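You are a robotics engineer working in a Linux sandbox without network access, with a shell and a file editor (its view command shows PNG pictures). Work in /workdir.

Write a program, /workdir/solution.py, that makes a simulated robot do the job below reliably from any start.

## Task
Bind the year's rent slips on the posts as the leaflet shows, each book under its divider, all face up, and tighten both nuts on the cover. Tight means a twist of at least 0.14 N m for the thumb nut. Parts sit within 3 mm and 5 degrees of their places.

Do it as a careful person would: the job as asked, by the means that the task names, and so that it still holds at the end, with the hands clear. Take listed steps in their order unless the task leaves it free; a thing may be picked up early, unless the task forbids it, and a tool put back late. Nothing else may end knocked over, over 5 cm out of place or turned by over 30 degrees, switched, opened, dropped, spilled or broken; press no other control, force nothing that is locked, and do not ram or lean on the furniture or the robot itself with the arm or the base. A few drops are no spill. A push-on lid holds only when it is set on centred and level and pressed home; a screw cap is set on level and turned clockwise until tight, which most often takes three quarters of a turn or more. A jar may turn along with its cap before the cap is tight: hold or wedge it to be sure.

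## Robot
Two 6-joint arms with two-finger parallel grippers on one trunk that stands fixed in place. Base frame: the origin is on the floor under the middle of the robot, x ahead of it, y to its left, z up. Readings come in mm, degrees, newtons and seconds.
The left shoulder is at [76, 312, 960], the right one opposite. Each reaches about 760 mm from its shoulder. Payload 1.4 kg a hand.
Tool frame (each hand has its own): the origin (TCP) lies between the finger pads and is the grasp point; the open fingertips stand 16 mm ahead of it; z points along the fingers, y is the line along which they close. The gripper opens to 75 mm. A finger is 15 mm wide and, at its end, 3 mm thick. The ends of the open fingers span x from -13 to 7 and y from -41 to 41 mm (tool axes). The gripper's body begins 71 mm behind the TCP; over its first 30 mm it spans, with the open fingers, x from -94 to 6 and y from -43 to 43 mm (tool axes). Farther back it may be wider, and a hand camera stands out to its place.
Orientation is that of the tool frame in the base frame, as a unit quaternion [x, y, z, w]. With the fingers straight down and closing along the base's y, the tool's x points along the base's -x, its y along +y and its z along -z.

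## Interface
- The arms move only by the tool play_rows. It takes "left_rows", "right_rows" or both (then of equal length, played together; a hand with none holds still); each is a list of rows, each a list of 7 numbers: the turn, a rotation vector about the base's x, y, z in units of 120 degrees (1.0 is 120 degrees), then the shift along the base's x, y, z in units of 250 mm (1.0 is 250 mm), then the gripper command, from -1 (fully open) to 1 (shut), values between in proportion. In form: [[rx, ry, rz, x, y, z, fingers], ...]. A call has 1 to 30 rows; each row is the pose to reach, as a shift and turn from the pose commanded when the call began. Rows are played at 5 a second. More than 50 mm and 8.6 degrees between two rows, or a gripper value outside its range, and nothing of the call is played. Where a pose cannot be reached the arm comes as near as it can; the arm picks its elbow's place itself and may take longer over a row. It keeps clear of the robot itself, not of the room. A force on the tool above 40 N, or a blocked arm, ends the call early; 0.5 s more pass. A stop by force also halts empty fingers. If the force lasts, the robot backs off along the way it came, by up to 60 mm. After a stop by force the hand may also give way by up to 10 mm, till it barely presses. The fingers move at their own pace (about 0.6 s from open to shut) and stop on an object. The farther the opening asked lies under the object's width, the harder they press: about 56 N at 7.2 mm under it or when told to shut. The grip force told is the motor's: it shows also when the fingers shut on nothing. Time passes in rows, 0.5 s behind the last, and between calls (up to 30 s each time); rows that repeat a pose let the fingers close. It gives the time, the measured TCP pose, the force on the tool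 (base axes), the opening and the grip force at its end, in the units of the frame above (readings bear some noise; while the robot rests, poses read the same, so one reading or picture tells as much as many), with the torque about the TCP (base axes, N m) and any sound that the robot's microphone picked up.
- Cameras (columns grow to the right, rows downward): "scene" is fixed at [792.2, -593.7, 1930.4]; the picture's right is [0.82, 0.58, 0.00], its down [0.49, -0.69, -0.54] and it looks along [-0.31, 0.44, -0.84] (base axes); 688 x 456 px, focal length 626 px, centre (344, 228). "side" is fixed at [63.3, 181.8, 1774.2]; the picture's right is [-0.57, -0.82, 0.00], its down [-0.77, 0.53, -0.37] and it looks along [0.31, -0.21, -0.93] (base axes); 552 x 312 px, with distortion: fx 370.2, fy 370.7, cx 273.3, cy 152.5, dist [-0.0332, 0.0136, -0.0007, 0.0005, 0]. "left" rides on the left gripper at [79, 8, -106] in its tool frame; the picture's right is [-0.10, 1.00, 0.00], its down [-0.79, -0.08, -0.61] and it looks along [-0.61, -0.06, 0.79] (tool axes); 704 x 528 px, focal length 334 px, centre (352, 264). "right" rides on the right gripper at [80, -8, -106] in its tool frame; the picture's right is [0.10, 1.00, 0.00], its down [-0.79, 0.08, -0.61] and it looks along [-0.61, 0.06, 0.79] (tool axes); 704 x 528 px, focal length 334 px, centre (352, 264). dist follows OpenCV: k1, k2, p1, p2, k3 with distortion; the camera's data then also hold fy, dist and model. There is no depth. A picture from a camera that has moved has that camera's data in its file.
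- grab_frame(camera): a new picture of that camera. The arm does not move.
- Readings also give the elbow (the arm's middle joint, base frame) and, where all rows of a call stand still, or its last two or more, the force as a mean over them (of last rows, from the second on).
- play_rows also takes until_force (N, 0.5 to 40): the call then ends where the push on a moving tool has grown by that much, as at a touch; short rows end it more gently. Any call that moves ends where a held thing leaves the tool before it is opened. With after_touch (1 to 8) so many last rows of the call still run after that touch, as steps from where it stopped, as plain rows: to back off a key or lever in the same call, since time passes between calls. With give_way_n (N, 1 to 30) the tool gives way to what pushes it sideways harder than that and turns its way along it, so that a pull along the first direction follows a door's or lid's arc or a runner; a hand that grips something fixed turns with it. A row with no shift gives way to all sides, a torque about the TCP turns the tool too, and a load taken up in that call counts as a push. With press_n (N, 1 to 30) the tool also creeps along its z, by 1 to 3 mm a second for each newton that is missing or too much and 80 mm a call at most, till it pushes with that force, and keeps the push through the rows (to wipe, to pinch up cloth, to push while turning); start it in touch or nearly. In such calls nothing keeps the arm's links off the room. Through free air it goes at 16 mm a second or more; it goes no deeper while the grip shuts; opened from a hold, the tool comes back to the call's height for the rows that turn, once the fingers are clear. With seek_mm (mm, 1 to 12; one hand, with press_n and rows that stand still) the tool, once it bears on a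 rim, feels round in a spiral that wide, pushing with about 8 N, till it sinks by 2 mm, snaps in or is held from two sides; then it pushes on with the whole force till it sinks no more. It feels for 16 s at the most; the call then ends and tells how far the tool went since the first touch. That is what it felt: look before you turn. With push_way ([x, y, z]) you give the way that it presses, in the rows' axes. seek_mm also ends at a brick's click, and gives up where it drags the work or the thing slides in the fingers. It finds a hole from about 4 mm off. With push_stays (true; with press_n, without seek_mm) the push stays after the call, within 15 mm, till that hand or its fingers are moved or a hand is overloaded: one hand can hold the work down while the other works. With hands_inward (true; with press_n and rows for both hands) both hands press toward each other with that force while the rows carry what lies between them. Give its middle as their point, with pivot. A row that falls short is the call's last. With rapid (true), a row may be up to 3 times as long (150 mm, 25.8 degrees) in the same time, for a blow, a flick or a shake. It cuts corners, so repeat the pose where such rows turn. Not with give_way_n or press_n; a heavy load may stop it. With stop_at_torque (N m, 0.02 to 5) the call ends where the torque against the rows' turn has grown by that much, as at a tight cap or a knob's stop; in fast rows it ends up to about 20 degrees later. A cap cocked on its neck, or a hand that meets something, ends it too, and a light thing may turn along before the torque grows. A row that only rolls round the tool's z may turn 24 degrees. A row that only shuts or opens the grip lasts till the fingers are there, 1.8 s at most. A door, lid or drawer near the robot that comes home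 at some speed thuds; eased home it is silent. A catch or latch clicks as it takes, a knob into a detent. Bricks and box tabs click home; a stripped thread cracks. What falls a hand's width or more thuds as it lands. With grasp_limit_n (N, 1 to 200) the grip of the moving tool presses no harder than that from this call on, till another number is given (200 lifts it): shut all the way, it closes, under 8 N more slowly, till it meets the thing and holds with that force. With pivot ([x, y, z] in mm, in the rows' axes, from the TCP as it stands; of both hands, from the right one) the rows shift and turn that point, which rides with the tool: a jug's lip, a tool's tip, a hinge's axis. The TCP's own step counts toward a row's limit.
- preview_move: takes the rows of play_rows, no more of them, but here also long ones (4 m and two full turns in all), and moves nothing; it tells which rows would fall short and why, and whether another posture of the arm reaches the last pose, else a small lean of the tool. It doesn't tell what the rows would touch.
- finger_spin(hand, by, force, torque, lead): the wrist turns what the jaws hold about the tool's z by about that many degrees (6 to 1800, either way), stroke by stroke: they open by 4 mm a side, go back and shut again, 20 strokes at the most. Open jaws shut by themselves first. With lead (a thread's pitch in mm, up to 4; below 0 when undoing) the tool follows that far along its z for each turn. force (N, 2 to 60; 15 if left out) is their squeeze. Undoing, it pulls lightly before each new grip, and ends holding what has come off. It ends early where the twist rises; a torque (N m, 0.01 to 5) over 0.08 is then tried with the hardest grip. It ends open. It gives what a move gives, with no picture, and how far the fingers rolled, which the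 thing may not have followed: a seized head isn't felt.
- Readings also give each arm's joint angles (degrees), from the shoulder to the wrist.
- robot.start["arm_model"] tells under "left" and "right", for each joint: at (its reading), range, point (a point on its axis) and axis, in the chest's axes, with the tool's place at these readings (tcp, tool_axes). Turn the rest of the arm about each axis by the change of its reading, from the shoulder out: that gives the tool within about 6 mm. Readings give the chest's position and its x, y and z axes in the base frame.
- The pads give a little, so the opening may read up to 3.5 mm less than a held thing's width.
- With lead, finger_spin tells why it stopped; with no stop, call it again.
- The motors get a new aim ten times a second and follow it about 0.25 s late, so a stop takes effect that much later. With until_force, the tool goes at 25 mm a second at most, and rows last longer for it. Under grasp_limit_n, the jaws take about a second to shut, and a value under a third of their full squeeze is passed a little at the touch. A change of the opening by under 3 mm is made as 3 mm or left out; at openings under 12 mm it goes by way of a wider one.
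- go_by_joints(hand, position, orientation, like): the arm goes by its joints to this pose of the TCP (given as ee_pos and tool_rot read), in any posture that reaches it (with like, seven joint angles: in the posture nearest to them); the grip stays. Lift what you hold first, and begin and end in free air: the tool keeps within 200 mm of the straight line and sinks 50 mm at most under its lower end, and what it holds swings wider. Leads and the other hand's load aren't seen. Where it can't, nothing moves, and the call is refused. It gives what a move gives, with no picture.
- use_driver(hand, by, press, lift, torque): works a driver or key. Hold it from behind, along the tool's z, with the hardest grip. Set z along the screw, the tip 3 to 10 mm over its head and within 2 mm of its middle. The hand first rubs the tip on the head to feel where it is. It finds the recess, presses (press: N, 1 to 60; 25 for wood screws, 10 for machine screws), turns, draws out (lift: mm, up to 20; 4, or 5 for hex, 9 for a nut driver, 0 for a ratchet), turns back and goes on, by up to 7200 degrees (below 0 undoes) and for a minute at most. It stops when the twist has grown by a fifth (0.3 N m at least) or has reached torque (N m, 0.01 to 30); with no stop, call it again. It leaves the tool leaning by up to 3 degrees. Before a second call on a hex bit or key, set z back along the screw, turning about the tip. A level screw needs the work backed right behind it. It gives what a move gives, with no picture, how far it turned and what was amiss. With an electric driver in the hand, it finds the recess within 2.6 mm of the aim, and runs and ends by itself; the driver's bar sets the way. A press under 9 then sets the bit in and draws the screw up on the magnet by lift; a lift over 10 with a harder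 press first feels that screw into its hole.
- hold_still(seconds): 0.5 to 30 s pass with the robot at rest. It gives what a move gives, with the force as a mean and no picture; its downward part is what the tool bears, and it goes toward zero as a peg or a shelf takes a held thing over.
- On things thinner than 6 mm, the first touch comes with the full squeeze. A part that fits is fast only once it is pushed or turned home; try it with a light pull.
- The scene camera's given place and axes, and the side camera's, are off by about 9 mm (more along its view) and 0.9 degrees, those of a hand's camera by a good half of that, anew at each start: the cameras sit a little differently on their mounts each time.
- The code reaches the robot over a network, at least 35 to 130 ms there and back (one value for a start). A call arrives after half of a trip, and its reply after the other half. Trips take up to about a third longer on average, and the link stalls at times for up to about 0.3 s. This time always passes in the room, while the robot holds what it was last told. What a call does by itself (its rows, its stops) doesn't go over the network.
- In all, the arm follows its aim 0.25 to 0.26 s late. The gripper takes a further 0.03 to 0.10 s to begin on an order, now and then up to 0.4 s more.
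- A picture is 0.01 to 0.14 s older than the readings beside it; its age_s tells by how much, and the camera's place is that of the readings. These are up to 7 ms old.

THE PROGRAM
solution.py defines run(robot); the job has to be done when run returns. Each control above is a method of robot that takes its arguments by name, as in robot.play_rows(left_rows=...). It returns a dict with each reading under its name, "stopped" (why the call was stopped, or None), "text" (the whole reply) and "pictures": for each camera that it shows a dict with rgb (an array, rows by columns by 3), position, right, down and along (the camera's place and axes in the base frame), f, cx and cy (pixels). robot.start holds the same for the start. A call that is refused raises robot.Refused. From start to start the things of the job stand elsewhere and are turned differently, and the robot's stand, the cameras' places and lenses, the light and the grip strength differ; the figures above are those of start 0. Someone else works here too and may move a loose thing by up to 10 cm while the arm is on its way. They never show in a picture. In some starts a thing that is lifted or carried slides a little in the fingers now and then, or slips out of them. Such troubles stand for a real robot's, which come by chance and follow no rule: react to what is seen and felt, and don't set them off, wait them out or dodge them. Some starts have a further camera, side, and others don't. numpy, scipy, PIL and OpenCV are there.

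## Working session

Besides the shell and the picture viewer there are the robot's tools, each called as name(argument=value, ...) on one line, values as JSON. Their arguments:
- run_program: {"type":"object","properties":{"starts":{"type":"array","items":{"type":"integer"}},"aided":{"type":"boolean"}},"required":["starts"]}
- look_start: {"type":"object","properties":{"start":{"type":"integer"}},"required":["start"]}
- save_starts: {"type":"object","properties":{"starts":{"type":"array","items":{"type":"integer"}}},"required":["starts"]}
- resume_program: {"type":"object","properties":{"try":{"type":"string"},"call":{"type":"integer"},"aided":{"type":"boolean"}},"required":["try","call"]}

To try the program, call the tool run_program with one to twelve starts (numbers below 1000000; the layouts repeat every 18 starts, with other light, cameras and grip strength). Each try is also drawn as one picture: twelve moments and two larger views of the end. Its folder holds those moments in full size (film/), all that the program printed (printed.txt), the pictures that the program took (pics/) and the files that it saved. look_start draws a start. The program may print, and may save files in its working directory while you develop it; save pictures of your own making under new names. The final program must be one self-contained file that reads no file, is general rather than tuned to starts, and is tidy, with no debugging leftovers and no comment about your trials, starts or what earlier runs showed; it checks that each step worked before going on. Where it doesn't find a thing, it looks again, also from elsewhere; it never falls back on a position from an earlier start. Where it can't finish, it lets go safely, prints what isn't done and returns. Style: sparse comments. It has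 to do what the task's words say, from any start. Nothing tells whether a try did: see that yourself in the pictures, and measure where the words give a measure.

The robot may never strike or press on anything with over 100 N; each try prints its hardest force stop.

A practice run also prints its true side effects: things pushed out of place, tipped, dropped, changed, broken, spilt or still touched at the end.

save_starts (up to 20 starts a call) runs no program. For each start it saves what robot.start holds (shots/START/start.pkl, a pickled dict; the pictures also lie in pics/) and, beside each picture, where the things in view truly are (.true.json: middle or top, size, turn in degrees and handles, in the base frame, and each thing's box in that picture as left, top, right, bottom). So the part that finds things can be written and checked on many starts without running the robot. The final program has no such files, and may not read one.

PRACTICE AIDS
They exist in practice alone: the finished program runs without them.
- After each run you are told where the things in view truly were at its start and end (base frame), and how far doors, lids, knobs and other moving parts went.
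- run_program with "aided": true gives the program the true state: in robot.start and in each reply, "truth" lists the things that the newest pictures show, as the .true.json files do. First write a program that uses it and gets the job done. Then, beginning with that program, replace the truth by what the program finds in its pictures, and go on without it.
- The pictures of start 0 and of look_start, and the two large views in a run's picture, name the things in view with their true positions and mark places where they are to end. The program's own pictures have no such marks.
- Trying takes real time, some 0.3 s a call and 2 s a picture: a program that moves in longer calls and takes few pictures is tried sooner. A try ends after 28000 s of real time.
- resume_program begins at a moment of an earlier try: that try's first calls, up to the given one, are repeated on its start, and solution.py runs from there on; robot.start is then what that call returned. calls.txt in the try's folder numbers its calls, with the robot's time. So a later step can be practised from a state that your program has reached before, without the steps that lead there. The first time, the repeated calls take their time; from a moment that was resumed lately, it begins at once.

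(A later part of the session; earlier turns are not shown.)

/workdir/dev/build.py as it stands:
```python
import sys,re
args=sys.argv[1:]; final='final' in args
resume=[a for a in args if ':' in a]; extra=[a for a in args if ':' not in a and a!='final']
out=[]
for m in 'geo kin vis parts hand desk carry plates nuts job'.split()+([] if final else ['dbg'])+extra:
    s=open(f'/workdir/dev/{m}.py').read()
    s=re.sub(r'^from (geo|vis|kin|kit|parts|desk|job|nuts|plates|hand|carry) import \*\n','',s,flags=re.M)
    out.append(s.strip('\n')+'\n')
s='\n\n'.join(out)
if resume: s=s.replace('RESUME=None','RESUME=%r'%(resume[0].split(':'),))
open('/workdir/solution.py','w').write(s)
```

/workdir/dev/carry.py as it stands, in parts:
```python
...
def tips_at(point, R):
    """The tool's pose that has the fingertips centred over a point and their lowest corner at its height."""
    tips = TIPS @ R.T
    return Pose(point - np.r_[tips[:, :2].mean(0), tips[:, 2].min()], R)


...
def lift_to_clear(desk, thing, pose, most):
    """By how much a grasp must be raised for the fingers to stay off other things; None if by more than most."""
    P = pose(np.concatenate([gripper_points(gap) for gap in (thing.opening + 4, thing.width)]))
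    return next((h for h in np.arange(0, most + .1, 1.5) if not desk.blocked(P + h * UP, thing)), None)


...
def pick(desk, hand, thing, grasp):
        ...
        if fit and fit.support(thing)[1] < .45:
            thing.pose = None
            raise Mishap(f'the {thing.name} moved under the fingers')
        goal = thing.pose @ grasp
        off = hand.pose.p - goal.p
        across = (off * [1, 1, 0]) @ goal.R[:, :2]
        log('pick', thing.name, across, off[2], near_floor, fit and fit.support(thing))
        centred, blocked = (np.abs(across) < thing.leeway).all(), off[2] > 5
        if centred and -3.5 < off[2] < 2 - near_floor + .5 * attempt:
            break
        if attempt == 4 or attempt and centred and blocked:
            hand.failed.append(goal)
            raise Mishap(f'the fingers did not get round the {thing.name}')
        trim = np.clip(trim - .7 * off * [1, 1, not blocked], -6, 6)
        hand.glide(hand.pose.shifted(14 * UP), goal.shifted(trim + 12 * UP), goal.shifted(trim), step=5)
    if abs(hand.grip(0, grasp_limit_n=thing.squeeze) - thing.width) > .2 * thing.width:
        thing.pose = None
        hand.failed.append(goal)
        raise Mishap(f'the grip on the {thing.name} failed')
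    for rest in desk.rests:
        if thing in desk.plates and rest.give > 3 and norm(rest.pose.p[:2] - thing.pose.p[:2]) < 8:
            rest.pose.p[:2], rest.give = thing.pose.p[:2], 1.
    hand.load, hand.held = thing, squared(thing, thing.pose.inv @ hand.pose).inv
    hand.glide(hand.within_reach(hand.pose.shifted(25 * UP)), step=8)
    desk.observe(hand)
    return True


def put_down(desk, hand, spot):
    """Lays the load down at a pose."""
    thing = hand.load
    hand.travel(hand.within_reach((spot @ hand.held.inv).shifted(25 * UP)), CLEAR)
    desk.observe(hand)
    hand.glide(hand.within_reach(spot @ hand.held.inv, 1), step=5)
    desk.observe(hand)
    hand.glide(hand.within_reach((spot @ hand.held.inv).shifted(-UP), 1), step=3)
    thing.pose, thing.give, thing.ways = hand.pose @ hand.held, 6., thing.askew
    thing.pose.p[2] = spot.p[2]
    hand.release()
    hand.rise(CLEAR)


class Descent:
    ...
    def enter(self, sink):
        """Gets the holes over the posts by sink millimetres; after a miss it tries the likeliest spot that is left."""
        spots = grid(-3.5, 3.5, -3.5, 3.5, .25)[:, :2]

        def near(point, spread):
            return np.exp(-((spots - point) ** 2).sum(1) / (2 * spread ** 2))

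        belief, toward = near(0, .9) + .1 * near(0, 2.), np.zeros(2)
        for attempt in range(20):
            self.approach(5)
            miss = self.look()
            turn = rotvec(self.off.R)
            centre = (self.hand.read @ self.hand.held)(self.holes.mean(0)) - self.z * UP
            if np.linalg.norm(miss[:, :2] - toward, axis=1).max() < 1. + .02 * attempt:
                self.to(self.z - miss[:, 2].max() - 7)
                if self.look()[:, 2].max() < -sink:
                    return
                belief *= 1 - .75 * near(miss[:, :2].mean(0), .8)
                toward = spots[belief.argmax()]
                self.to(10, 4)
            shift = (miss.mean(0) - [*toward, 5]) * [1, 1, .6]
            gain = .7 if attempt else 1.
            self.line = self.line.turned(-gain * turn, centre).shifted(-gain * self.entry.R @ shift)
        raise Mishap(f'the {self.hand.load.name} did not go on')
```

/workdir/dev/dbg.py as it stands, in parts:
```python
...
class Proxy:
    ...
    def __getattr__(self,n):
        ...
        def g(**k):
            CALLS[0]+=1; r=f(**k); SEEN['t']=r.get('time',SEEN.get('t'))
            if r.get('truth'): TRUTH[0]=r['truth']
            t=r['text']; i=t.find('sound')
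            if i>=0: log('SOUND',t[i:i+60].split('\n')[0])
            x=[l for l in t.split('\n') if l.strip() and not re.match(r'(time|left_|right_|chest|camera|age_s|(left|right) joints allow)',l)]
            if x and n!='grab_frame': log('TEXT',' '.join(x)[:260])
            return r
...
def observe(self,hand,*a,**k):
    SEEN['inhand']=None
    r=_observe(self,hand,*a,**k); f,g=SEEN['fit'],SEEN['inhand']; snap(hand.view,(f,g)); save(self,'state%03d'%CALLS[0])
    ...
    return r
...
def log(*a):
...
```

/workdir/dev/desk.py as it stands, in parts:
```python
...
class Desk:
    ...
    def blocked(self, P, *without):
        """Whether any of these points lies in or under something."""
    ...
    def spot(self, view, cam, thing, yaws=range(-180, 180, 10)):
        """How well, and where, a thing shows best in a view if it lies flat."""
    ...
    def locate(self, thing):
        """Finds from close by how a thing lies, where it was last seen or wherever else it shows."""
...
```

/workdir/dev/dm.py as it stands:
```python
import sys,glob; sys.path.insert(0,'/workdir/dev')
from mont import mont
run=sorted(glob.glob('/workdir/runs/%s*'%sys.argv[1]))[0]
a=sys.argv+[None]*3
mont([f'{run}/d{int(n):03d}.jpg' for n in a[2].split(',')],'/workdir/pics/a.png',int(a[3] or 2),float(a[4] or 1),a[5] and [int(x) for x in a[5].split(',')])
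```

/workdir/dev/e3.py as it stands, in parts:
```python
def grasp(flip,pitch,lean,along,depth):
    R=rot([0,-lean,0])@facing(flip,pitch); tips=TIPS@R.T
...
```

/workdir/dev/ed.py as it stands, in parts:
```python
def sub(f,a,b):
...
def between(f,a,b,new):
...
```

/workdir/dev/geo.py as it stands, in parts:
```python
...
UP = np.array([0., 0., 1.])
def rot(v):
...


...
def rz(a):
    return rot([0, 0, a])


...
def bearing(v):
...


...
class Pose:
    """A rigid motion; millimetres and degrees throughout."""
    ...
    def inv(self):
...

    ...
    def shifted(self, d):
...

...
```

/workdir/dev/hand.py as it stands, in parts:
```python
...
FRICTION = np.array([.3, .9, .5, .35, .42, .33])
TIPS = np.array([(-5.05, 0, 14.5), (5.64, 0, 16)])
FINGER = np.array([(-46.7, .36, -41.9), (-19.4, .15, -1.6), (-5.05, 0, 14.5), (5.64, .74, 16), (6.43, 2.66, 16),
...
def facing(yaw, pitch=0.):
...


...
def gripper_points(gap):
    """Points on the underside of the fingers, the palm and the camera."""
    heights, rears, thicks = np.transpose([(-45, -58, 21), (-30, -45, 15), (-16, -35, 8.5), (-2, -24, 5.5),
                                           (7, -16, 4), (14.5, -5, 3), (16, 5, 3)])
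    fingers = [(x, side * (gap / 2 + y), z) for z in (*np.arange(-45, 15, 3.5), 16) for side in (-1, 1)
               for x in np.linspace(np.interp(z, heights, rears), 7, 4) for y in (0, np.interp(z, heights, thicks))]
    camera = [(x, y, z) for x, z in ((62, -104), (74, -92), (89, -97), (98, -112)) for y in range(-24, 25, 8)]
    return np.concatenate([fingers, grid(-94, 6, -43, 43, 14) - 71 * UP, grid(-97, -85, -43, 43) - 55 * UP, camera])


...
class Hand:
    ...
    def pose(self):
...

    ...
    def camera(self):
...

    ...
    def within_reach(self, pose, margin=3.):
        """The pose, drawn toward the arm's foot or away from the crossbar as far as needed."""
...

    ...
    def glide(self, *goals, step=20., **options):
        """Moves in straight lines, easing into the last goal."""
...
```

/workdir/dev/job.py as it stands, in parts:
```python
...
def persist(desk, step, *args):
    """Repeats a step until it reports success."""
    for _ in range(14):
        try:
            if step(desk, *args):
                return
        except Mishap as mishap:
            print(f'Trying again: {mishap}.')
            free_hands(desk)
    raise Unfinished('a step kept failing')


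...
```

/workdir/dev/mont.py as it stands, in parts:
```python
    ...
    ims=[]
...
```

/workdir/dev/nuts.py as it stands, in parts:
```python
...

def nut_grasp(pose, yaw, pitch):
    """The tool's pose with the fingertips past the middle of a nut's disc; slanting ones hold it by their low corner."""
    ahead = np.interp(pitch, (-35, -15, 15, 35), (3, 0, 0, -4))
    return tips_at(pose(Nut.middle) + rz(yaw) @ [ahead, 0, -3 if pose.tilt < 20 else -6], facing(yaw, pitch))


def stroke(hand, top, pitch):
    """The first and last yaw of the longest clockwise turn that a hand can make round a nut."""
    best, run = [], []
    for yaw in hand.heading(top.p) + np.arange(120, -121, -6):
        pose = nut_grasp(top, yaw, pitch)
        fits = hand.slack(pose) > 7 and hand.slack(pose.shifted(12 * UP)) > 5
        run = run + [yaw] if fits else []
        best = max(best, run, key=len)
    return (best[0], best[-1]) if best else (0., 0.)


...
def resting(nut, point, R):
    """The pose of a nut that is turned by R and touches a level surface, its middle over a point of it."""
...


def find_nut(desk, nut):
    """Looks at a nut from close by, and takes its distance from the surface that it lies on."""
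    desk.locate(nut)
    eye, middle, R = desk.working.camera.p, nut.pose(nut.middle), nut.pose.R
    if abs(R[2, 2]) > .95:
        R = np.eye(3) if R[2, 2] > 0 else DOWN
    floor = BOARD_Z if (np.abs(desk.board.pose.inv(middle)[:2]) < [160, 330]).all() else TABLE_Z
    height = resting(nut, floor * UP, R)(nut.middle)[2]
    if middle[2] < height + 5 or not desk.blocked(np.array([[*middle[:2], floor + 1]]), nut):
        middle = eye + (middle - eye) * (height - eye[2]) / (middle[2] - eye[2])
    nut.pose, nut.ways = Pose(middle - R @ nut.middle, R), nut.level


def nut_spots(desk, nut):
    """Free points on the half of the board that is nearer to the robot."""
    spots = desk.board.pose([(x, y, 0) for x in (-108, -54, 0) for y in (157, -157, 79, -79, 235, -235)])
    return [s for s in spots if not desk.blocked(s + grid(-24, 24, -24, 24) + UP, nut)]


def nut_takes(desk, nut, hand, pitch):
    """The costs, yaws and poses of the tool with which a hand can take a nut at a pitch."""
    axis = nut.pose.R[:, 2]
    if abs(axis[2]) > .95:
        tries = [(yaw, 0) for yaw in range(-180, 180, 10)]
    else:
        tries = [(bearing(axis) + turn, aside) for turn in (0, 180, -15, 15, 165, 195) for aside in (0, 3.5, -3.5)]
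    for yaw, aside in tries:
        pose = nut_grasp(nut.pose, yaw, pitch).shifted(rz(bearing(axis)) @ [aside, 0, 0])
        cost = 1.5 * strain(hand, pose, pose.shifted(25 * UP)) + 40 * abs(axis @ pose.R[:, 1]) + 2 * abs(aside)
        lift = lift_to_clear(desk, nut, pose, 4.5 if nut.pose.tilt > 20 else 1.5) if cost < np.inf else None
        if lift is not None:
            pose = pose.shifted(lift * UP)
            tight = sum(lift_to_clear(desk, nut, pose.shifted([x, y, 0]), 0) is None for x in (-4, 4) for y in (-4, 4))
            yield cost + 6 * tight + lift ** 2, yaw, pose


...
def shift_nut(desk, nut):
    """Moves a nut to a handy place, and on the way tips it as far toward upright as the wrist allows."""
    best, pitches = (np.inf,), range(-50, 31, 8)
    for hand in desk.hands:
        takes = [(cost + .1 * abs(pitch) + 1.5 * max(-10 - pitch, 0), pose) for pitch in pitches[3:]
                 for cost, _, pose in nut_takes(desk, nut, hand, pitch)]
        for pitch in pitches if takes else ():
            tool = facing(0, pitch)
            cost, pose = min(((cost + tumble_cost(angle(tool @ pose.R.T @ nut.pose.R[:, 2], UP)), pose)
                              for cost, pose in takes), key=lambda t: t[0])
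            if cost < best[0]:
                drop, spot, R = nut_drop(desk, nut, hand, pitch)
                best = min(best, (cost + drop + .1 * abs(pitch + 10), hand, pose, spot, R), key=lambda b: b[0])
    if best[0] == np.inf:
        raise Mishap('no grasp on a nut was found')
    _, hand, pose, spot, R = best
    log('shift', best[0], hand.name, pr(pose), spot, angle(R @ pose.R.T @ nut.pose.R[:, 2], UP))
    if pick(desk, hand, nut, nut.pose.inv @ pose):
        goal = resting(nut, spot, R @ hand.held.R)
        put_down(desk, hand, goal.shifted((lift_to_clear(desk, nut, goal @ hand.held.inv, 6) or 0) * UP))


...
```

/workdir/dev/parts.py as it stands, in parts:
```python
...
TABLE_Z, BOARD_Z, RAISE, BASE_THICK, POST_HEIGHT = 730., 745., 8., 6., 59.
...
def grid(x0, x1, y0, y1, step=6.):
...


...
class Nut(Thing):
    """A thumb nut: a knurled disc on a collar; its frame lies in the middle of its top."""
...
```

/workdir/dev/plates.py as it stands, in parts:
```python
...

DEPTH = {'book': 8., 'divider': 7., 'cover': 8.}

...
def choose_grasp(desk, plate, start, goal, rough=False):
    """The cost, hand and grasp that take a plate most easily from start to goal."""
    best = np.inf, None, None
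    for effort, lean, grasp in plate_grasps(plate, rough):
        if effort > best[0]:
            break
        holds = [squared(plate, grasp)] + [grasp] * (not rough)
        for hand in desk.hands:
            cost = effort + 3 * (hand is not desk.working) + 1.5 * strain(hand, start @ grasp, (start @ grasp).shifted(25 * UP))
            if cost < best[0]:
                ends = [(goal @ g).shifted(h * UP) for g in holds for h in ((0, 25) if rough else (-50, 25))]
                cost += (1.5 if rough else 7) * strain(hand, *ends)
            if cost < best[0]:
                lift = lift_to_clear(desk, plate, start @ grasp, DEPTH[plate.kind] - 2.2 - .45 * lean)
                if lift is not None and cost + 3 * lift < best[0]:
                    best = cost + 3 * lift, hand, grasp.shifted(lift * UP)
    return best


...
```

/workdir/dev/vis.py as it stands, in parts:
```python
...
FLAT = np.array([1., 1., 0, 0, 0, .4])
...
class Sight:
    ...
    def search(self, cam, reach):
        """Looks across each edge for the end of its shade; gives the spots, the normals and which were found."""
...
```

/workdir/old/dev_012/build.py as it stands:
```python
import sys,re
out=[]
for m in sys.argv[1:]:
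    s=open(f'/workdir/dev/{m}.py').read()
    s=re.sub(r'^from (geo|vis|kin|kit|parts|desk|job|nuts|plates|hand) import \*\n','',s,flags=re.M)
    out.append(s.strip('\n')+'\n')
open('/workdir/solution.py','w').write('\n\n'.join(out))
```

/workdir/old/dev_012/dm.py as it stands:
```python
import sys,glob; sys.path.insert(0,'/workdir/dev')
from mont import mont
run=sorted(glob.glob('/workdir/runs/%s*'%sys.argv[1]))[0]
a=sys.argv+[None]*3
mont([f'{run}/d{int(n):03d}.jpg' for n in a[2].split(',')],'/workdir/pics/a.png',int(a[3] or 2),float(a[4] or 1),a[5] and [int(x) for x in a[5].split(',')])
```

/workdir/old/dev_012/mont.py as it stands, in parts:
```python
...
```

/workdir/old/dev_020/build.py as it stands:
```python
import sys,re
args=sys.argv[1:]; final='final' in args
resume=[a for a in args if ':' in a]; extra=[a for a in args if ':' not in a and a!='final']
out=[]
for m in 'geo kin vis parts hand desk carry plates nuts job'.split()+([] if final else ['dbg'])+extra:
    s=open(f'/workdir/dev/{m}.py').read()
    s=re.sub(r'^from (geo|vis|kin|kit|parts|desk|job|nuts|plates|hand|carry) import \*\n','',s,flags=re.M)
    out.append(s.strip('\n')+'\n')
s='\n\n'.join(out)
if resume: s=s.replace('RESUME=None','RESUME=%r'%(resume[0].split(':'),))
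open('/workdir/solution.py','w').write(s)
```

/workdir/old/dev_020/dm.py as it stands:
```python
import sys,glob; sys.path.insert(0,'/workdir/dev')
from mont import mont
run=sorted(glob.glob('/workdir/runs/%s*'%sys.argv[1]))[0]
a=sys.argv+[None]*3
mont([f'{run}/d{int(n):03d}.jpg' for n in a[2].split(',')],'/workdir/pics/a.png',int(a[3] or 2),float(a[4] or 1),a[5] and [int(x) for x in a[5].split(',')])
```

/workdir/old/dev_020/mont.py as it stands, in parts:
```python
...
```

```bash
cd /workdir; grep -v 'TEXT\|AIM' runs/030_start5/log.txt | grep -v ' see .*[0-9]\] $' | tail -n +91 | cut -c1-190; grep -h SOUND runs/0[23]*/log.txt | head; python3 dev/dm.py 030 374,377,381,393,396,400 3 1.6 200,130,500,330
```

```text
520   see n=200 sh=0.67 err=[-0.2 -0.4 -4.4 -0.7  0.5  0.2] held 0.65 [-6.2  0.6 19. ][-46.3  -0.1 173.7]
523   see n=78 sh=0.73 err=[-4.1  0.7  1.5 -0.3  1.2  0.7] held 0.37 [-6.2  0.6 19. ][-46.3  -0.1 173.7]
525   see n=32 sh=0.82 err=[-4.1  0.7  1.5 -0.3  1.2  0.7] FAIL held 0.39 [-6.2  0.6 19. ][-46.3  -0.1 173.7]
530 inspect nut 42.30 [ -48.6 -155.3   -0.4][-2.1 61.1 -7.9] 61.05
530 shift 18.07 right [ 394.6 -221.5  765.9][  -3.4 -174.    -0.2] [ 383.4   91.6  745. ] 5.05
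532 over nut (32 0.71) [ 0.2 -0.1  0.3]
534 over nut (18 0.40) [ 0.2 -0.1  0.3]
536   see n=188 sh=0.55 err=[ 2.3 -0.   1.9 -0.1 -0.4 -0. ] 
538 locate nut 0.79 [ 393. -221.  757.]
540 inspect nut 43.20 [ -48.1 -155.1   -2.1][ -7.1  61.3 -17.8] 61.41
540 shift 18.18 right [ 394.7 -221.4  765.7][  -4.6 -173.9   -0.2] [ 383.4   91.6  745. ] 5.41
542 over nut (33 0.70) [-0.   0.2  0.1]
544 over nut (17 0.37) [-0.   0.2  0.1]
546   see n=167 sh=0.51 err=[ 1.5 -0.1  2.  -0.1 -0.2  0. ] 
548 locate nut 0.79 [ 333. -374.  757.]
550   see n=179 sh=0.69 err=[ 2.6  1.   0.9  0.5 -0.5  0. ] 
552   see n=461 sh=0.82 err=[ 1.2 -0.7  0.9  0.3 -0.6 -0. ] 
552 inspect nut 43.20 [ -48.1 -156.    -2.1][-8.5 58.6 -8.2] 59.12
552 shift 17.51 right [ 394.6 -220.9  765.7][   6.  -173.9    0.3] [ 383.4   91.6  745. ] 3.12
554 over nut (32 0.67) [ 0.4 -0.5  0.5]
556 over nut (19 0.41) [ 0.4 -0.5  0.5]
560 locate nut 0.96 [ 339. -224.  757.]
564 inspect nut 44.10 [ -49.  -156.1    1.9][ -6.4  60.6 -13.6] 60.73
564 shift 17.98 right [ 394.6 -222.   765.7][  -2.  -174.    -0.1] [ 383.4   91.6  745. ] 4.73
566 over nut (32 0.68) [-0.1  0.7  0.2]
568 over nut (17 0.38) [-0.1  0.7  0.2]
570   see n=193 sh=0.57 err=[ 2.  -0.3  1.9 -0.1 -0.3 -0. ] 
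572   see n=569 sh=0.82 err=[ 1.   0.   0.3  0.3 -0.4 -0. ] 
572 locate nut 0.78 [ 393. -221.  757.]
578 locate nut 0.87 [ 393. -221.  757.]
580 inspect nut 42.30 [ -48.4 -155.2   -0.8][  7.7  61.2   8.5] 61.63
580 shift 18.25 right [ 394.7 -221.3  765.8][  -3.3 -174.    -0.2] [ 383.4   91.6  745. ] 5.63
582 over nut (31 0.67) [ 0.1  0.1  0.1]
584 over nut (21 0.46) [ 0.1  0.1  0.1]
586   see n=172 sh=0.50 err=[ 0.4  2.   2.  -0.5 -0.5  0.2] FAIL 
586 pick nut [ 2.2 -0.1] -0.45 False None
588 STOP stopped in row 6 (right hand): the held thing left the tool; the commanded pose is now the measured one [0.3, -0.3, 0.4]
```

View /workdir/pics/a.png

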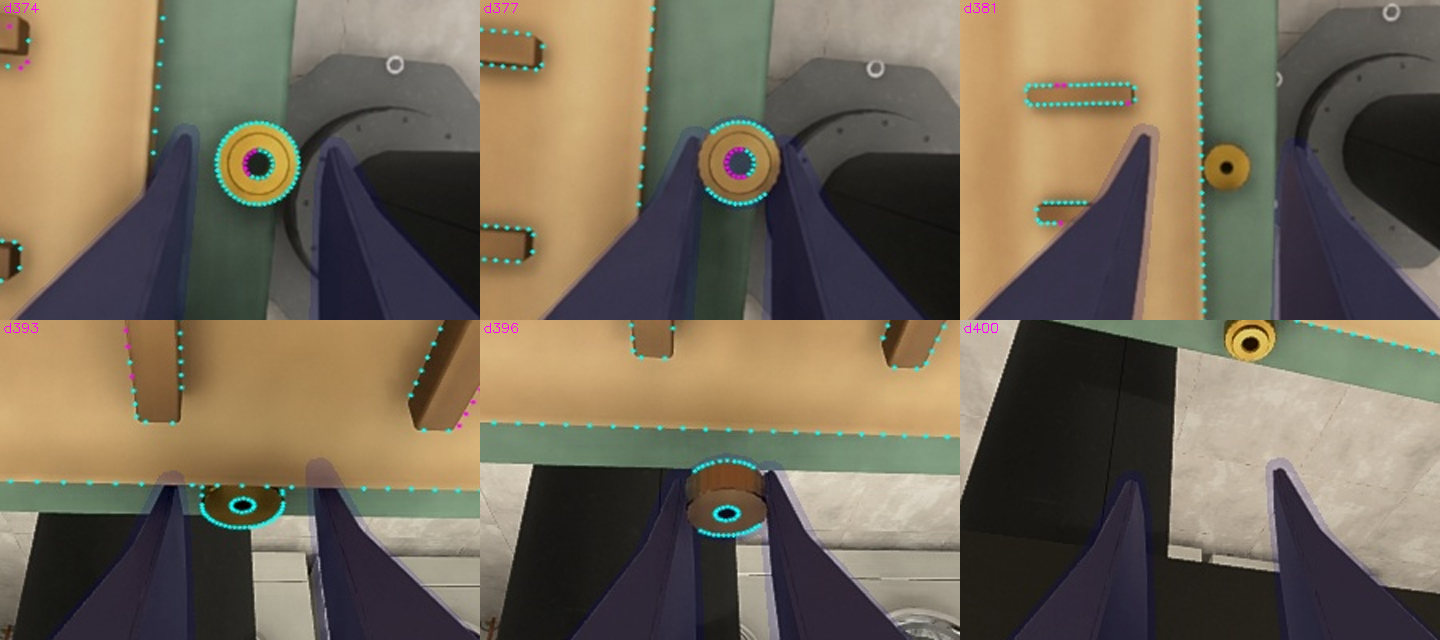

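```bash
cd /workdir; grep -h TEXT runs/02[4-9]*/log.txt runs/030*/log.txt | grep -v 'joints allow' | sed 's/^[0-9]* //; s/[0-9.]\+/N/g' | sort | uniq -c | cut -c1-260; python3 - <<'E'
import glob,re,numpy as np
for f in sorted(glob.glob('/workdir/runs/0*/log.txt')):
    last=None
    for l in open(f):
        m=re.search(r'held ([\d.]+) \[(.*?)\]\[(.*?)\]',l)
        if m:
            v=np.array([float(x) for x in (m[2]+' '+m[3]).split()])
            if last is not None and (np.abs(v-last)[:3].max()>1.2 or 3<np.abs(v-last)[3:].max()<100): print(f[14:-8],l.split()[0],m[1],(v-last).round(1))
            last=v
        elif ' see ' in l: last=None
E
python3 dev/dm.py 030 523,525,530,532,534,540 3 1.6 200,80,500,330
```

```text
      1 TEXT heard: thud stopped in row N (right hand): the held thing left the tool; the commanded pose is now the measured one
      2 TEXT stopped in row N (left hand): the held thing left the tool; the commanded pose is now the measured one
      1 TEXT stopped in row N (left hand): the torque grew by the amount asked; the commanded pose is now the measured one
      1 TEXT stopped in row N (right hand): the held thing left the tool; the commanded pose is now the measured one
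      4 TEXT stopped in row N (right hand): the torque grew by the amount asked; the commanded pose is now the measured one
    100 TEXT stops so far: N, the hardest at N N
      8 TEXT stops so far: N, the hardest at N N stopped in row N (right hand): the force on the tool passed its limit at N N (the readings are from after the stop); the commanded pose is now the measured one
019_start3 240 0.91 [ 0.5  0.   6.  -0.3 -0.4 -2.7]
019_start9 44 0.74 [-3.2  0.6 -2.8 -3.3 -2.1 -2.7]
019_start9 47 0.65 [-2.   0.4 -1.2 -1.9 -1.2 -1.6]
019_start9 51 0.89 [ 5.3 -0.9  4.5  5.1  3.4  4.7]
019_start9 90 0.69 [-4.7  1.  -4.8 -5.1 -3.2 -4.3]
019_start9 93 0.53 [-1.3  0.   0.3 -0.7 -0.6 -0.7]
021_start17 122 0.96 [-0.4  0.  -0.2 -3.8  4.  -6.1]
021_start17 154 0.99 [-0.1  0.  -0.1  3.1  2.9  5.3]
021_start5 66 0.73 [ 5.1 -0.6 -2.3  0.4 -1.5 -1.8]
021_start5 68 0.73 [ 2.7 -0.1 -0.9  1.1 -2.1 -2.3]
021_start5 72 0.74 [-1.3  0.1  0.2  1.8 -1.4 -3.2]
021_start5 74 0.76 [ 0.4 -0.2 -0.9  3.3 -3.3 -4.6]
021_start5 77 0.79 [-1.9  0.5  1.2  1.  -0.9 -1.9]
021_start5 79 0.78 [-6.1  0.2  0.4  1.2  1.4 -1.7]
021_start5 81 0.75 [-3.8  1.5 -0.2  3.3 -1.1  7.2]
021_start5 83 0.97 [-5.9  0.  -0.9 -1.1  1.5  1.6]
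021_start5 91 0.97 [-0.9 -0.5  3.  -3.2  4.7 -7. ]
021_start5 145 0.88 [-0.1  0.1  3.4  0.6 -1.   1.2]
021_start5 229 1.00 [-0.4  0.   3.1  0.7  0.5  0.1]
021_start8 121 0.93 [ 0.5  0.   2.6 -0.3  0.  -0.7]
021_start8 160 0.99 [-1.5  0.   5.2 -1.2 -0.7  2.4]
024_start5 107 0.91 [-0.1  0.1  6.7  0.5 -1.   1. ]
024_start5 282 0.93 [ 1.4 -0.2  1.  -0.3  0.2 -0.6]
```

View /workdir/pics/a.png

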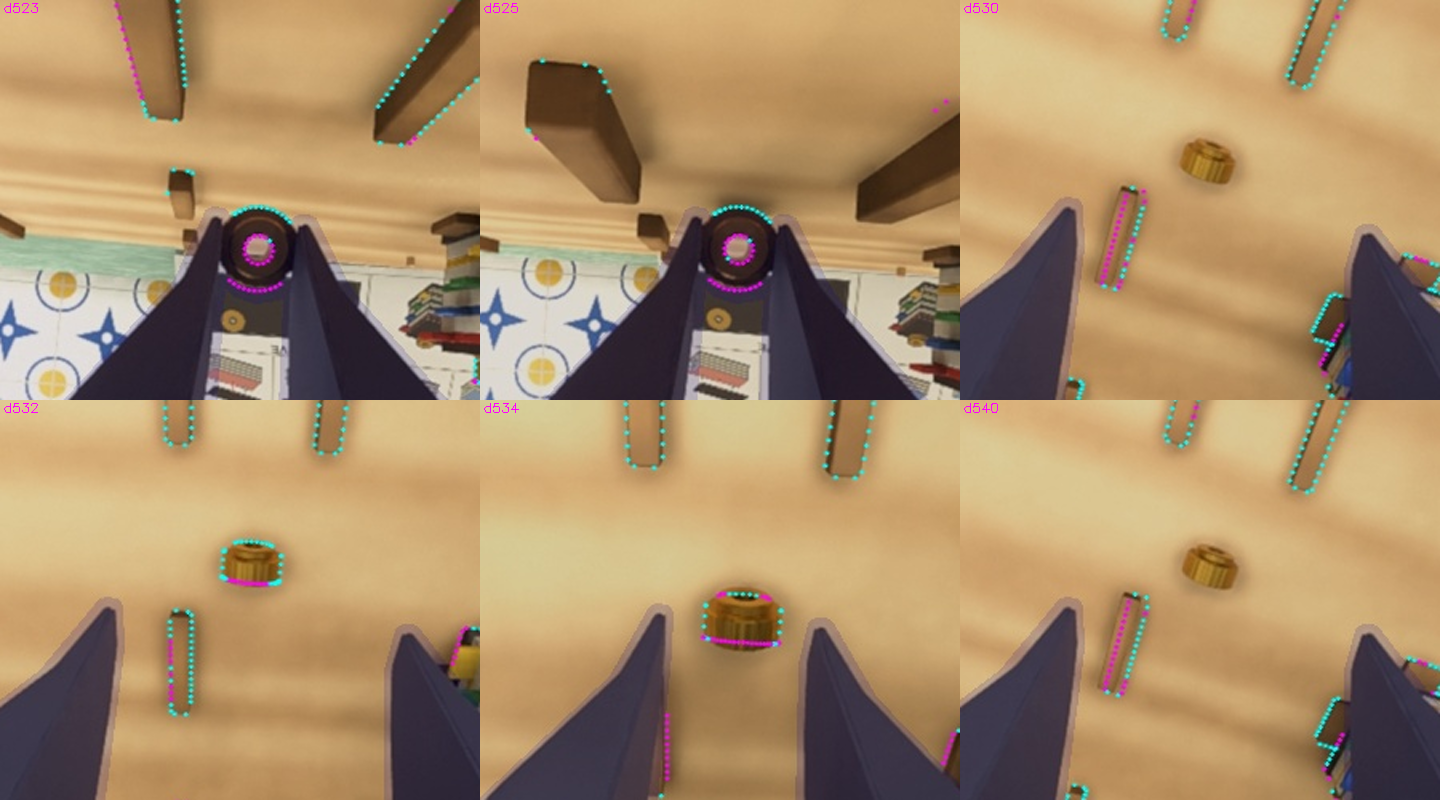

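```bash
cd /workdir/dev; mkdir -p ../old/dev_030; cp *.py ../old/dev_030; python3 - <<'E'
from ed import *
sub('hand.py',"TIPS = np.array([(-5.05, 0, 14.5), (5.64, 0, 16)])","TIPS = np.array([(-7.5, 0, 15.3), (7, 0, 16.3)])")
sub('hand.py',"(7, -16, 4), (14.5, -5, 3), (16, 5, 3)])","(7, -16, 4), (15.3, -7.5, 3), (16.3, 7, 3)])")
sub('hand.py',"for z in (*np.arange(-45, 15, 3.5), 16)","for z in (*np.linspace(-45, 15.3, 18), 16.3)")
sub('carry.py',"off[2] < 2 - near_floor + .5 * attempt:","off[2] < 2 - .5 * near_floor + min(attempt, 2):")
sub('carry.py','''    hand.glide(hand.within_reach(hand.pose.shifted(25 * UP)), step=8)
    desk.observe(hand)
''','''    lifted = hand.pose.shifted((25 + max(BOARD_Z - thing.pose(thing.corners)[:, 2].min(), 0)) * UP)
    over = desk.board.pose(np.clip(desk.board.pose.inv(thing.pose.p), [-125, -290, -99], [125, 290, 99]))
    hand.glide(hand.within_reach(lifted), hand.within_reach(lifted.shifted(over - thing.pose.p)), step=8)
    desk.observe(hand)
''')
between('carry.py',"    hand.glide(hand.within_reach(spot @ hand.held.inv, 1), step=5)","    thing.pose, thing.give",'''    low = spot.shifted((lift_to_clear(desk, thing, spot @ hand.held.inv, 9) or 0) * UP)
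    hand.glide(hand.within_reach(low @ hand.held.inv, 1), step=5)
    desk.observe(hand)
    hand.glide(hand.within_reach((low @ hand.held.inv).shifted(-UP), 1), step=3)
''')
sub('plates.py',"DEPTH = {'book': 8., 'divider': 7., 'cover': 8.}","DEPTH = {'book': 13., 'divider': 9.5, 'cover': 11.}")
sub('plates.py','''DEPTH[plate.kind] - 2.2 - .45 * lean)
                if lift is not None and cost + 3 * lift < best[0]:
                    best = cost + 3 * lift, hand, grasp.shifted(lift * UP)
''','''DEPTH[plate.kind] - 1.9 - .45 * lean)
                cost += np.inf if lift is None else .5 * lift + 3 * max(lift + 7 - DEPTH[plate.kind], 0)
                if cost < best[0]:
                    best = cost, hand, grasp.shifted(lift * UP)
''')
between('nuts.py',"def nut_grasp(","def stroke(",'''def nut_grasp(pose, yaw, pitch, depth=3.5):
    """The tool's pose with the fingertips past the middle of a nut's disc; slanting ones hold it near their low corner."""
    ahead = np.interp(pitch, (-35, -15, 10, 30), (3.5, 0, 0, -4.5))
    return tips_at(pose(Nut.middle) + rz(yaw) @ [ahead, 0, -depth], facing(yaw, pitch))


''')
between('nuts.py',"def find_nut(","def nut_spots(",'''def find_nut(desk, nut):
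    """Looks at a nut from close by; with nothing to lean on, it lies flat or stands on its rim."""
    desk.locate(nut)
    eye, middle, tilt = desk.working.camera.p, nut.pose(nut.middle), nut.pose.tilt
    floor = BOARD_Z if (np.abs(desk.board.pose.inv(middle)[:2]) < [160, 330]).all() else TABLE_Z
    below = np.array([*middle[:2], floor + 1])
    if abs(tilt - 90) > 70 or not desk.blocked(below + grid(-14, 14, -14, 14), nut):
        tilt = 90 * round(tilt / 90)
    R = rz(bearing(nut.pose.R[:, 2])) @ rot([0, tilt, 0])
    height = resting(nut, floor * UP, R)(nut.middle)[2]
    if middle[2] < height + 5 or not desk.blocked(below[None], nut):
        middle = eye + (middle - eye) * (height - eye[2]) / (middle[2] - eye[2])
    nut.pose, nut.ways = Pose(middle - R @ nut.middle, R), nut.askew if tilt % 90 else FLAT if tilt == 90 else nut.level


''')
sub('nuts.py','''    axis = nut.pose.R[:, 2]
    if abs(axis[2]) > .95:''','''    axis, depth = nut.pose.R[:, 2], nut.pose(nut.middle)[2] - nut.pose(nut.corners)[:, 2].min() - 1
    if abs(axis[2]) > .99:''')
sub('nuts.py',"nut_grasp(nut.pose, yaw, pitch).shifted(rz(bearing","nut_grasp(nut.pose, yaw, pitch, depth).shifted(rz(bearing")
sub('nuts.py',"4.5 if nut.pose.tilt > 20 else 1.5)","depth - 2)")
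sub('nuts.py',"6 * tight + lift ** 2","6 * tight + 25 * lift / depth")
sub('nuts.py','''        goal = resting(nut, spot, R @ hand.held.R)
        put_down(desk, hand, goal.shifted((lift_to_clear(desk, nut, goal @ hand.held.inv, 6) or 0) * UP))
''','''        put_down(desk, hand, resting(nut, spot, R @ hand.held.R))
''')
sub('job.py',"range(14)","range(20)")
sub('dbg.py',"(time|left_","(stops so far|time|left_")
E
python3 build.py; timeout 550 python3 t27.py; timeout 400 python3 t28.py
```

```text
5 [242. -62. 730.] 180.0
   shift 182.6 right [241.48 -59.06 748.  ][ 125.71 -105.48   24.44] [ 375. -217.  745.] 108.0
   put [ 379.28 -217.    755.12] 108.0 slack 13.886239901126373 low 745.0
   1.0s
   shift 23.7 right [ 378.18 -217.    763.  ][  -0. -150.   -0.] [ 375.   97.  745.] 10.0
   put [ 375.78   97.    758.03] 9.999999999999975 slack 45.33499768011191 low 745.0
   1.2s
  direct 12.49709130496354 right 1.7s
8 [ 305.06   20.    743.53] 40.999999999999986
   shift 39.6 right [ 301.53   20.    747.88][   0.  170.    0.] [ 371. -139.  745.] 1.0
   put [ 370.93 -138.96  757.13] 0.9999999999999002 slack 23.04701869687176 low 745.0
   1.6s
  direct 15.09140161770361 right 1.4s
17 [254.21 -97.   743.61] 52.99999999999999
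   shift 81.3 left [258.74 -95.81 755.73][174.01  22.91 -27.56] [ 375.  197.  745.] 23.2
   put [ 376.54  197.    758.78] 20.040904837165705 slack 16.609876743474416 low 745.0
   0.5s
  direct 16.110664736843106 left 1.3s
1 l-23s20l8>(0,120)l-30 l-35 l20 r-27s25l5>(-108,79)l20 l-30 l20 r-20>(-108,79)l20 l20 l21s-15l6>(-108,79)l20  7s
3 l-10l9>(0,120)r-20 r-5 r-15 r-5l3 r-5 l-5>(-108,79)r-15 r-5 r-20 r20s-5l3>(-108,-79)r-5  5s
4 l-20l3 r20 r-20 r15l3 r20 l-20 r20 l-20 l-20l9>(-108,-79)r20  4s
5 l-20 r-5 r-10 r-5 r-10 l-20 r-5 r-20 r20  0s
7 l-15>(0,120)r-5 r-5 r-5 r-5 r-5 r-20 r-5 r-15 r15  0s
8 l-5l6>(0,120)r-20 r5 r-20 r5l3 r5 l-20>(-108,-79)r5 r5 r-20 r20l9>(-108,-79)r5  6s
9 l-20>(0,120)r-5 r-5 r-5 r-5 r-5 r-20 r-5 r-5 r0  1s
14 l10l3 l-25 l10 r-20l3>(-108,79)l10 l-20 l10 r-25 l10 l20l3  3s
0 l-15 l-20 l-15 r-20 l-15 l-10 r-20 l-10 l20  0s
```

```bash
cd /workdir/dev; sed -i 's/for aside in (0, 3.5, -3.5)/for aside in (0, 5.5, -5.5)/' nuts.py; python3 build.py; timeout 550 python3 t27.py | grep -v '^ *[0-9.]*s$'; python3 build.py 024:at360
```

```text
5 [242. -62. 730.] 180.0
   shift 182.6 right [241.48 -59.06 748.  ][ 125.71 -105.48   24.44] [ 375. -217.  745.] 108.0
   put [ 379.28 -217.    755.12] 108.0 slack 13.886239901126373 low 745.0
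   shift 23.7 right [ 378.18 -217.    763.  ][  -0. -150.   -0.] [ 375.   97.  745.] 10.0
   put [ 375.78   97.    758.03] 9.999999999999975 slack 45.33499768011191 low 745.0
  direct 12.49709130496354 right 1.6s
8 [ 305.06   20.    743.53] 40.999999999999986
   shift 40.5 right [ 305.03   20.    750.88][   0.  170.    0.] [ 371. -139.  745.] 1.0
   put [ 370.93 -138.96  757.13] 0.9999999999999002 slack 22.137003593792002 low 745.0
  direct 15.09140161770361 right 1.4s
17 [254.21 -97.   743.61] 52.99999999999999
   shift 30.8 left [255.29 -97.   747.84][179.32   0.   -15.69] [ 375.  197.  745.] 13.0
   put [ 376.01  197.    758.36] 12.999999999999996 slack 17.94632192051762 low 745.0
  direct 16.11066473876616 left 1.3s
```

resume_program(try="024_start5", call=360)

```text
start 5: the program ran to its end; ended at 868 s after 176 calls; force stops 0; side effects: none; picture: runs/031_start5/film.png
truly, at the start (base frame, mm): yellow slip book middle [537.0, 175.0, 757.0], turned -88.0 degrees; yellow divider middle [321.0, -300.0, 754.0], turned -91.0 degrees; green slip book middle [321.0, 19.0, 757.0], turned -92.0 degrees; green divider middle [537.0, -300.0, 754.0], turned -88.0 degrees; blue slip book middle [321.0, -139.0, 757.0], turned -89.0 degrees; blue divider middle [429.0, 170.0, 754.0], turned -92.0 degrees; red slip book middle [429.0, -295.0, 757.0], turned -91.0 degrees; red divider middle [321.0, 170.0, 754.0], turned -89.0 degrees; binder cover middle [541.0, 10.0, 755.0], turned -90.0 degrees; thumb nut middle [242.0, -62.0, 736.0], turned -90.0 degrees; thumb nut middle [455.0, -156.0, 751.0], turned -86.0 degrees; post binder middle [437.0, -60.0, 777.0], turned -90.0 degrees; binder work board middle [429.0, -60.0, 741.0], turned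 -90.0 degrees
truly, at the end (base frame, mm): yellow slip book middle [437.0, -60.0, 755.0], turned -91.0 degrees; yellow divider middle [437.0, -65.0, 760.0], turned -90.0 degrees; green slip book middle [437.0, -60.0, 766.0], turned -91.0 degrees; green divider middle [437.0, -66.0, 771.0], turned -91.0 degrees; blue slip book middle [437.0, -61.0, 777.0], turned -91.0 degrees; blue divider middle [437.0, -65.0, 782.0], turned -90.0 degrees; red slip book middle [437.0, -61.0, 788.0], turned -91.0 degrees; red divider middle [437.0, -66.0, 793.0], turned -91.0 degrees; binder cover middle [437.0, -60.0, 797.0], turned -91.0 degrees; thumb nut middle [453.0, -21.0, 806.0], turned -43.0 degrees; thumb nut middle [453.0, -101.0, 806.0], turned -156.0 degrees
```

```bash
cd /workdir; grep -v 'AIM\| turn \| take \|torque' runs/031_start5/log.txt | grep -v ' see .*[0-9 ]\] $' | cut -c1-190; cd dev; python3 build.py
```

```text
360 SAVED t=0
362 inspect nut 66.057144 [-195.8   -4.    -4.9][-138.4  103.9    8.3] 171.26
362 shift 170.49 right [249.3 -63.4 749.5][ 110.4 -110.4   29.6] [ 384.5 -222.4  745. ] 100.00
365 over nut (70 1.00) [ 0.8  0.1  0. ]
367 over nut (70 1.00) [ 0.9  0.7  0. ]
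369 pick nut [-1.4  0.5] 1.09 True (61 0.87)
372   see n=186 sh=0.79 err=[-1.4  2.1 -3.1 -0.5  0.   0.1] held 0.80 [-5.6  0.5 20.7][  0.9 -29.8  -2.2]
374   see n=79 sh=0.71 err=[-4.1  1.2  1.6 -0.4  1.3  0.7] held 0.60 [-5.2  0.1 20.2][  0.8 -30.   -2.2]
376   see n=34 sh=0.89 err=[-4.1  1.2  1.6 -0.4  1.3  0.7] FAIL held 0.71 [-5.3  0.2 20.6][  0.8 -30.   -2.2]
381 inspect nut 42.30 [ -53.2 -154.     0.6][ 12.3  62.   16.2] 62.99
381 shift 23.53 right [ 391.6 -220.1  763. ][  -2.6 -150.    -0.7] [ 383.4   91.6  745. ] 10.00
383 over nut (40 0.91) [ 0.   0.   0.5]
385 over nut (38 0.88) [ 0.   0.7  0.3]
387 pick nut [-1.7 -0.7] 1.61 True (36 0.86)
389 pick nut [ 1.9  0.2] 1.40 True (32 0.74)
392   see n=285 sh=0.70 err=[ 1.9 -1.  -0.3 -0.4 -0.8 -0.1] held 1.00 [-7.7  0.5  5.2][  -0.4 -120.6    0.2]
394   see n=79 sh=0.82 err=[-3.1 -0.8 -2.3  0.   0.6  0.8] held 0.91 [-8.2  0.3  6. ][  -0.5 -121.2    0.1]
396   see n=26 sh=0.79 err=[-3.1 -0.8 -2.3  0.   0.6  0.8] FAIL held 0.91 [-8.2  0.3  6.1][  -0.5 -121.1    0.1]
403 inspect nut 70.0 [-65.3 159.4   7.9][-0.6 -1.6 -0.1] 1.71
403 nut 16.97 left [ 4.9 -1.6  6.7][-169.7   27.7   37.6]
405 over nut (70 1.00) [-0.4  0.   0. ]
407 over nut (73 1.00) [-0.7  0.3  0. ]
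409 pick nut [ 2.8 -0.1] -0.18 True (66 0.99)
411 pick nut [-1.1 -0.4] -0.14 True (67 0.99)
414   see n=370 sh=0.85 err=[-0.6  0.6 -0.8  0.3  0.1 -0.2] held 1.00 [ 0.2 -0.1  7.2][169.4 -27.6 -38.5]
416   see n=583 sh=0.91 err=[-0.3  1.3 -0.   0.3 -0.1  0.1] held 1.00 [ 0.4 -0.1  6.9][169.2 -27.5 -39. ]
418   see n=501 sh=0.85 err=[-0.1  1.7 -0.1  0.4 -0.1  0.2] held 1.00 [ 0.3 -0.1  7. ][169.1 -27.5 -39.1]
418 z 5 [ 2.3 -0.5  2.5] [-0.5 -0.8  0. ]
420   see n=510 sh=0.85 err=[-0.1  1.8  0.1  0.4 -0.1  0.2] held 0.97 [ 0.4 -0.1  6.8][169.1 -27.5 -39.2]
420 z 5 [-0.3  0.1  4.2] [-0.7 -1.6  0.1]
422   see n=448 sh=0.80 err=[ 0.   1.5  0.2  0.4 -0.1  0.2] held 1.00 [ 0.5 -0.1  6.7][169.4 -27.6 -38.8]
422 z -6 [-0.4  0.3 -4. ] [-0.5 -1.2  0.1]
424 wrench left -15 69.06 -146.94
492 SAVED t=806
492 wrench right -15 133.93 -76.07
513 wrench right -15 142.53 -67.47
```

run_program(starts=[8,17])

```text
start 8: the program ran to its end; ended at 1187 s after 746 calls; force stops 0; side effects: none; picture: runs/032_start8/film.png
truly, at the start (base frame, mm): yellow slip book middle [587.0, 175.0, 757.0], turned -88.0 degrees; yellow divider middle [371.0, -300.0, 754.0], turned -91.0 degrees; green slip book middle [371.0, 19.0, 757.0], turned -92.0 degrees; green divider middle [587.0, -300.0, 754.0], turned -88.0 degrees; blue slip book middle [371.0, -139.0, 757.0], turned -89.0 degrees; blue divider middle [479.0, 170.0, 754.0], turned -92.0 degrees; red slip book middle [479.0, -295.0, 757.0], turned -91.0 degrees; red divider middle [371.0, 170.0, 754.0], turned -89.0 degrees; binder cover middle [591.0, 10.0, 755.0], turned -90.0 degrees; thumb nut middle [309.0, 20.0, 739.0], turned -29.0 degrees; thumb nut middle [435.0, -193.0, 751.0], turned -53.0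 degrees; post binder middle [487.0, -60.0, 777.0], turned -90.0 degrees; binder work board middle [479.0, -60.0, 741.0], turned -90.0 degrees
truly, at the end (base frame, mm): yellow slip book middle [487.0, -60.0, 755.0], turned -90.0 degrees; yellow divider middle [487.0, -65.0, 760.0], turned -90.0 degrees; green slip book middle [487.0, -60.0, 766.0], turned -90.0 degrees; green divider middle [487.0, -65.0, 771.0], turned -90.0 degrees; blue slip book middle [488.0, -60.0, 777.0], turned -90.0 degrees; blue divider middle [487.0, -66.0, 782.0], turned -90.0 degrees; red slip book middle [487.0, -60.0, 788.0], turned -90.0 degrees; red divider middle [487.0, -65.0, 793.0], turned -90.0 degrees; binder cover middle [487.0, -60.0, 797.0], turned -90.0 degrees; thumb nut middle [503.0, -21.0, 806.0], turned 135.0 degrees; thumb nut middle [503.0, -101.0, 806.0], turned -69.0 degrees
Trying again: the red book slipped out of the fingers.
Trying again: the fingers did not get round the nut.
Trying again: the fingers did not get round the nut.
Trying again: the nut moved under the fingers.
Trying again: the fingers did not get round the nut.

start 17: the program ran to its end; ended at 974 s after 589 calls; force stops 0; side effects: none; picture: runs/032_start17/film.png
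truly, at the start (base frame, mm): yellow slip book middle [537.0, 275.0, 757.0], turned -88.0 degrees; yellow divider middle [321.0, -200.0, 754.0], turned -91.0 degrees; green slip book middle [321.0, 119.0, 757.0], turned -92.0 degrees; green divider middle [537.0, -200.0, 754.0], turned -88.0 degrees; blue slip book middle [321.0, -39.0, 757.0], turned -89.0 degrees; blue divider middle [429.0, 270.0, 754.0], turned -92.0 degrees; red slip book middle [429.0, -195.0, 757.0], turned -91.0 degrees; red divider middle [321.0, 270.0, 754.0], turned -89.0 degrees; binder cover middle [541.0, 110.0, 755.0], turned -90.0 degrees; thumb nut middle [259.0, -97.0, 740.0], turned -154.0 degrees; thumb nut middle [541.0, -97.0, 751.0], turned -56.0 degrees; post binder middle [437.0, 40.0, 777.0], turned -90.0 degrees; binder work board middle [429.0, 40.0, 741.0], turned -90.0 degrees
truly, at the end (base frame, mm): yellow slip book middle [437.0, 40.0, 755.0], turned -91.0 degrees; yellow divider middle [437.0, 34.0, 760.0], turned -90.0 degrees; green slip book middle [437.0, 40.0, 766.0], turned -91.0 degrees; green divider middle [437.0, 35.0, 771.0], turned -90.0 degrees; blue slip book middle [437.0, 40.0, 777.0], turned -91.0 degrees; blue divider middle [437.0, 34.0, 782.0], turned -91.0 degrees; red slip book middle [437.0, 40.0, 788.0], turned -90.0 degrees; red divider middle [436.0, 35.0, 793.0], turned -90.0 degrees; binder cover middle [437.0, 40.0, 797.0], turned -90.0 degrees; thumb nut middle [453.0, 80.0, 806.0], turned 15.0 degrees; thumb nut middle [453.0, 0.0, 806.0], turned -87.0 degrees
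Trying again: no grasp on a nut was found.
Trying again: the fingers did not get round the nut.
```

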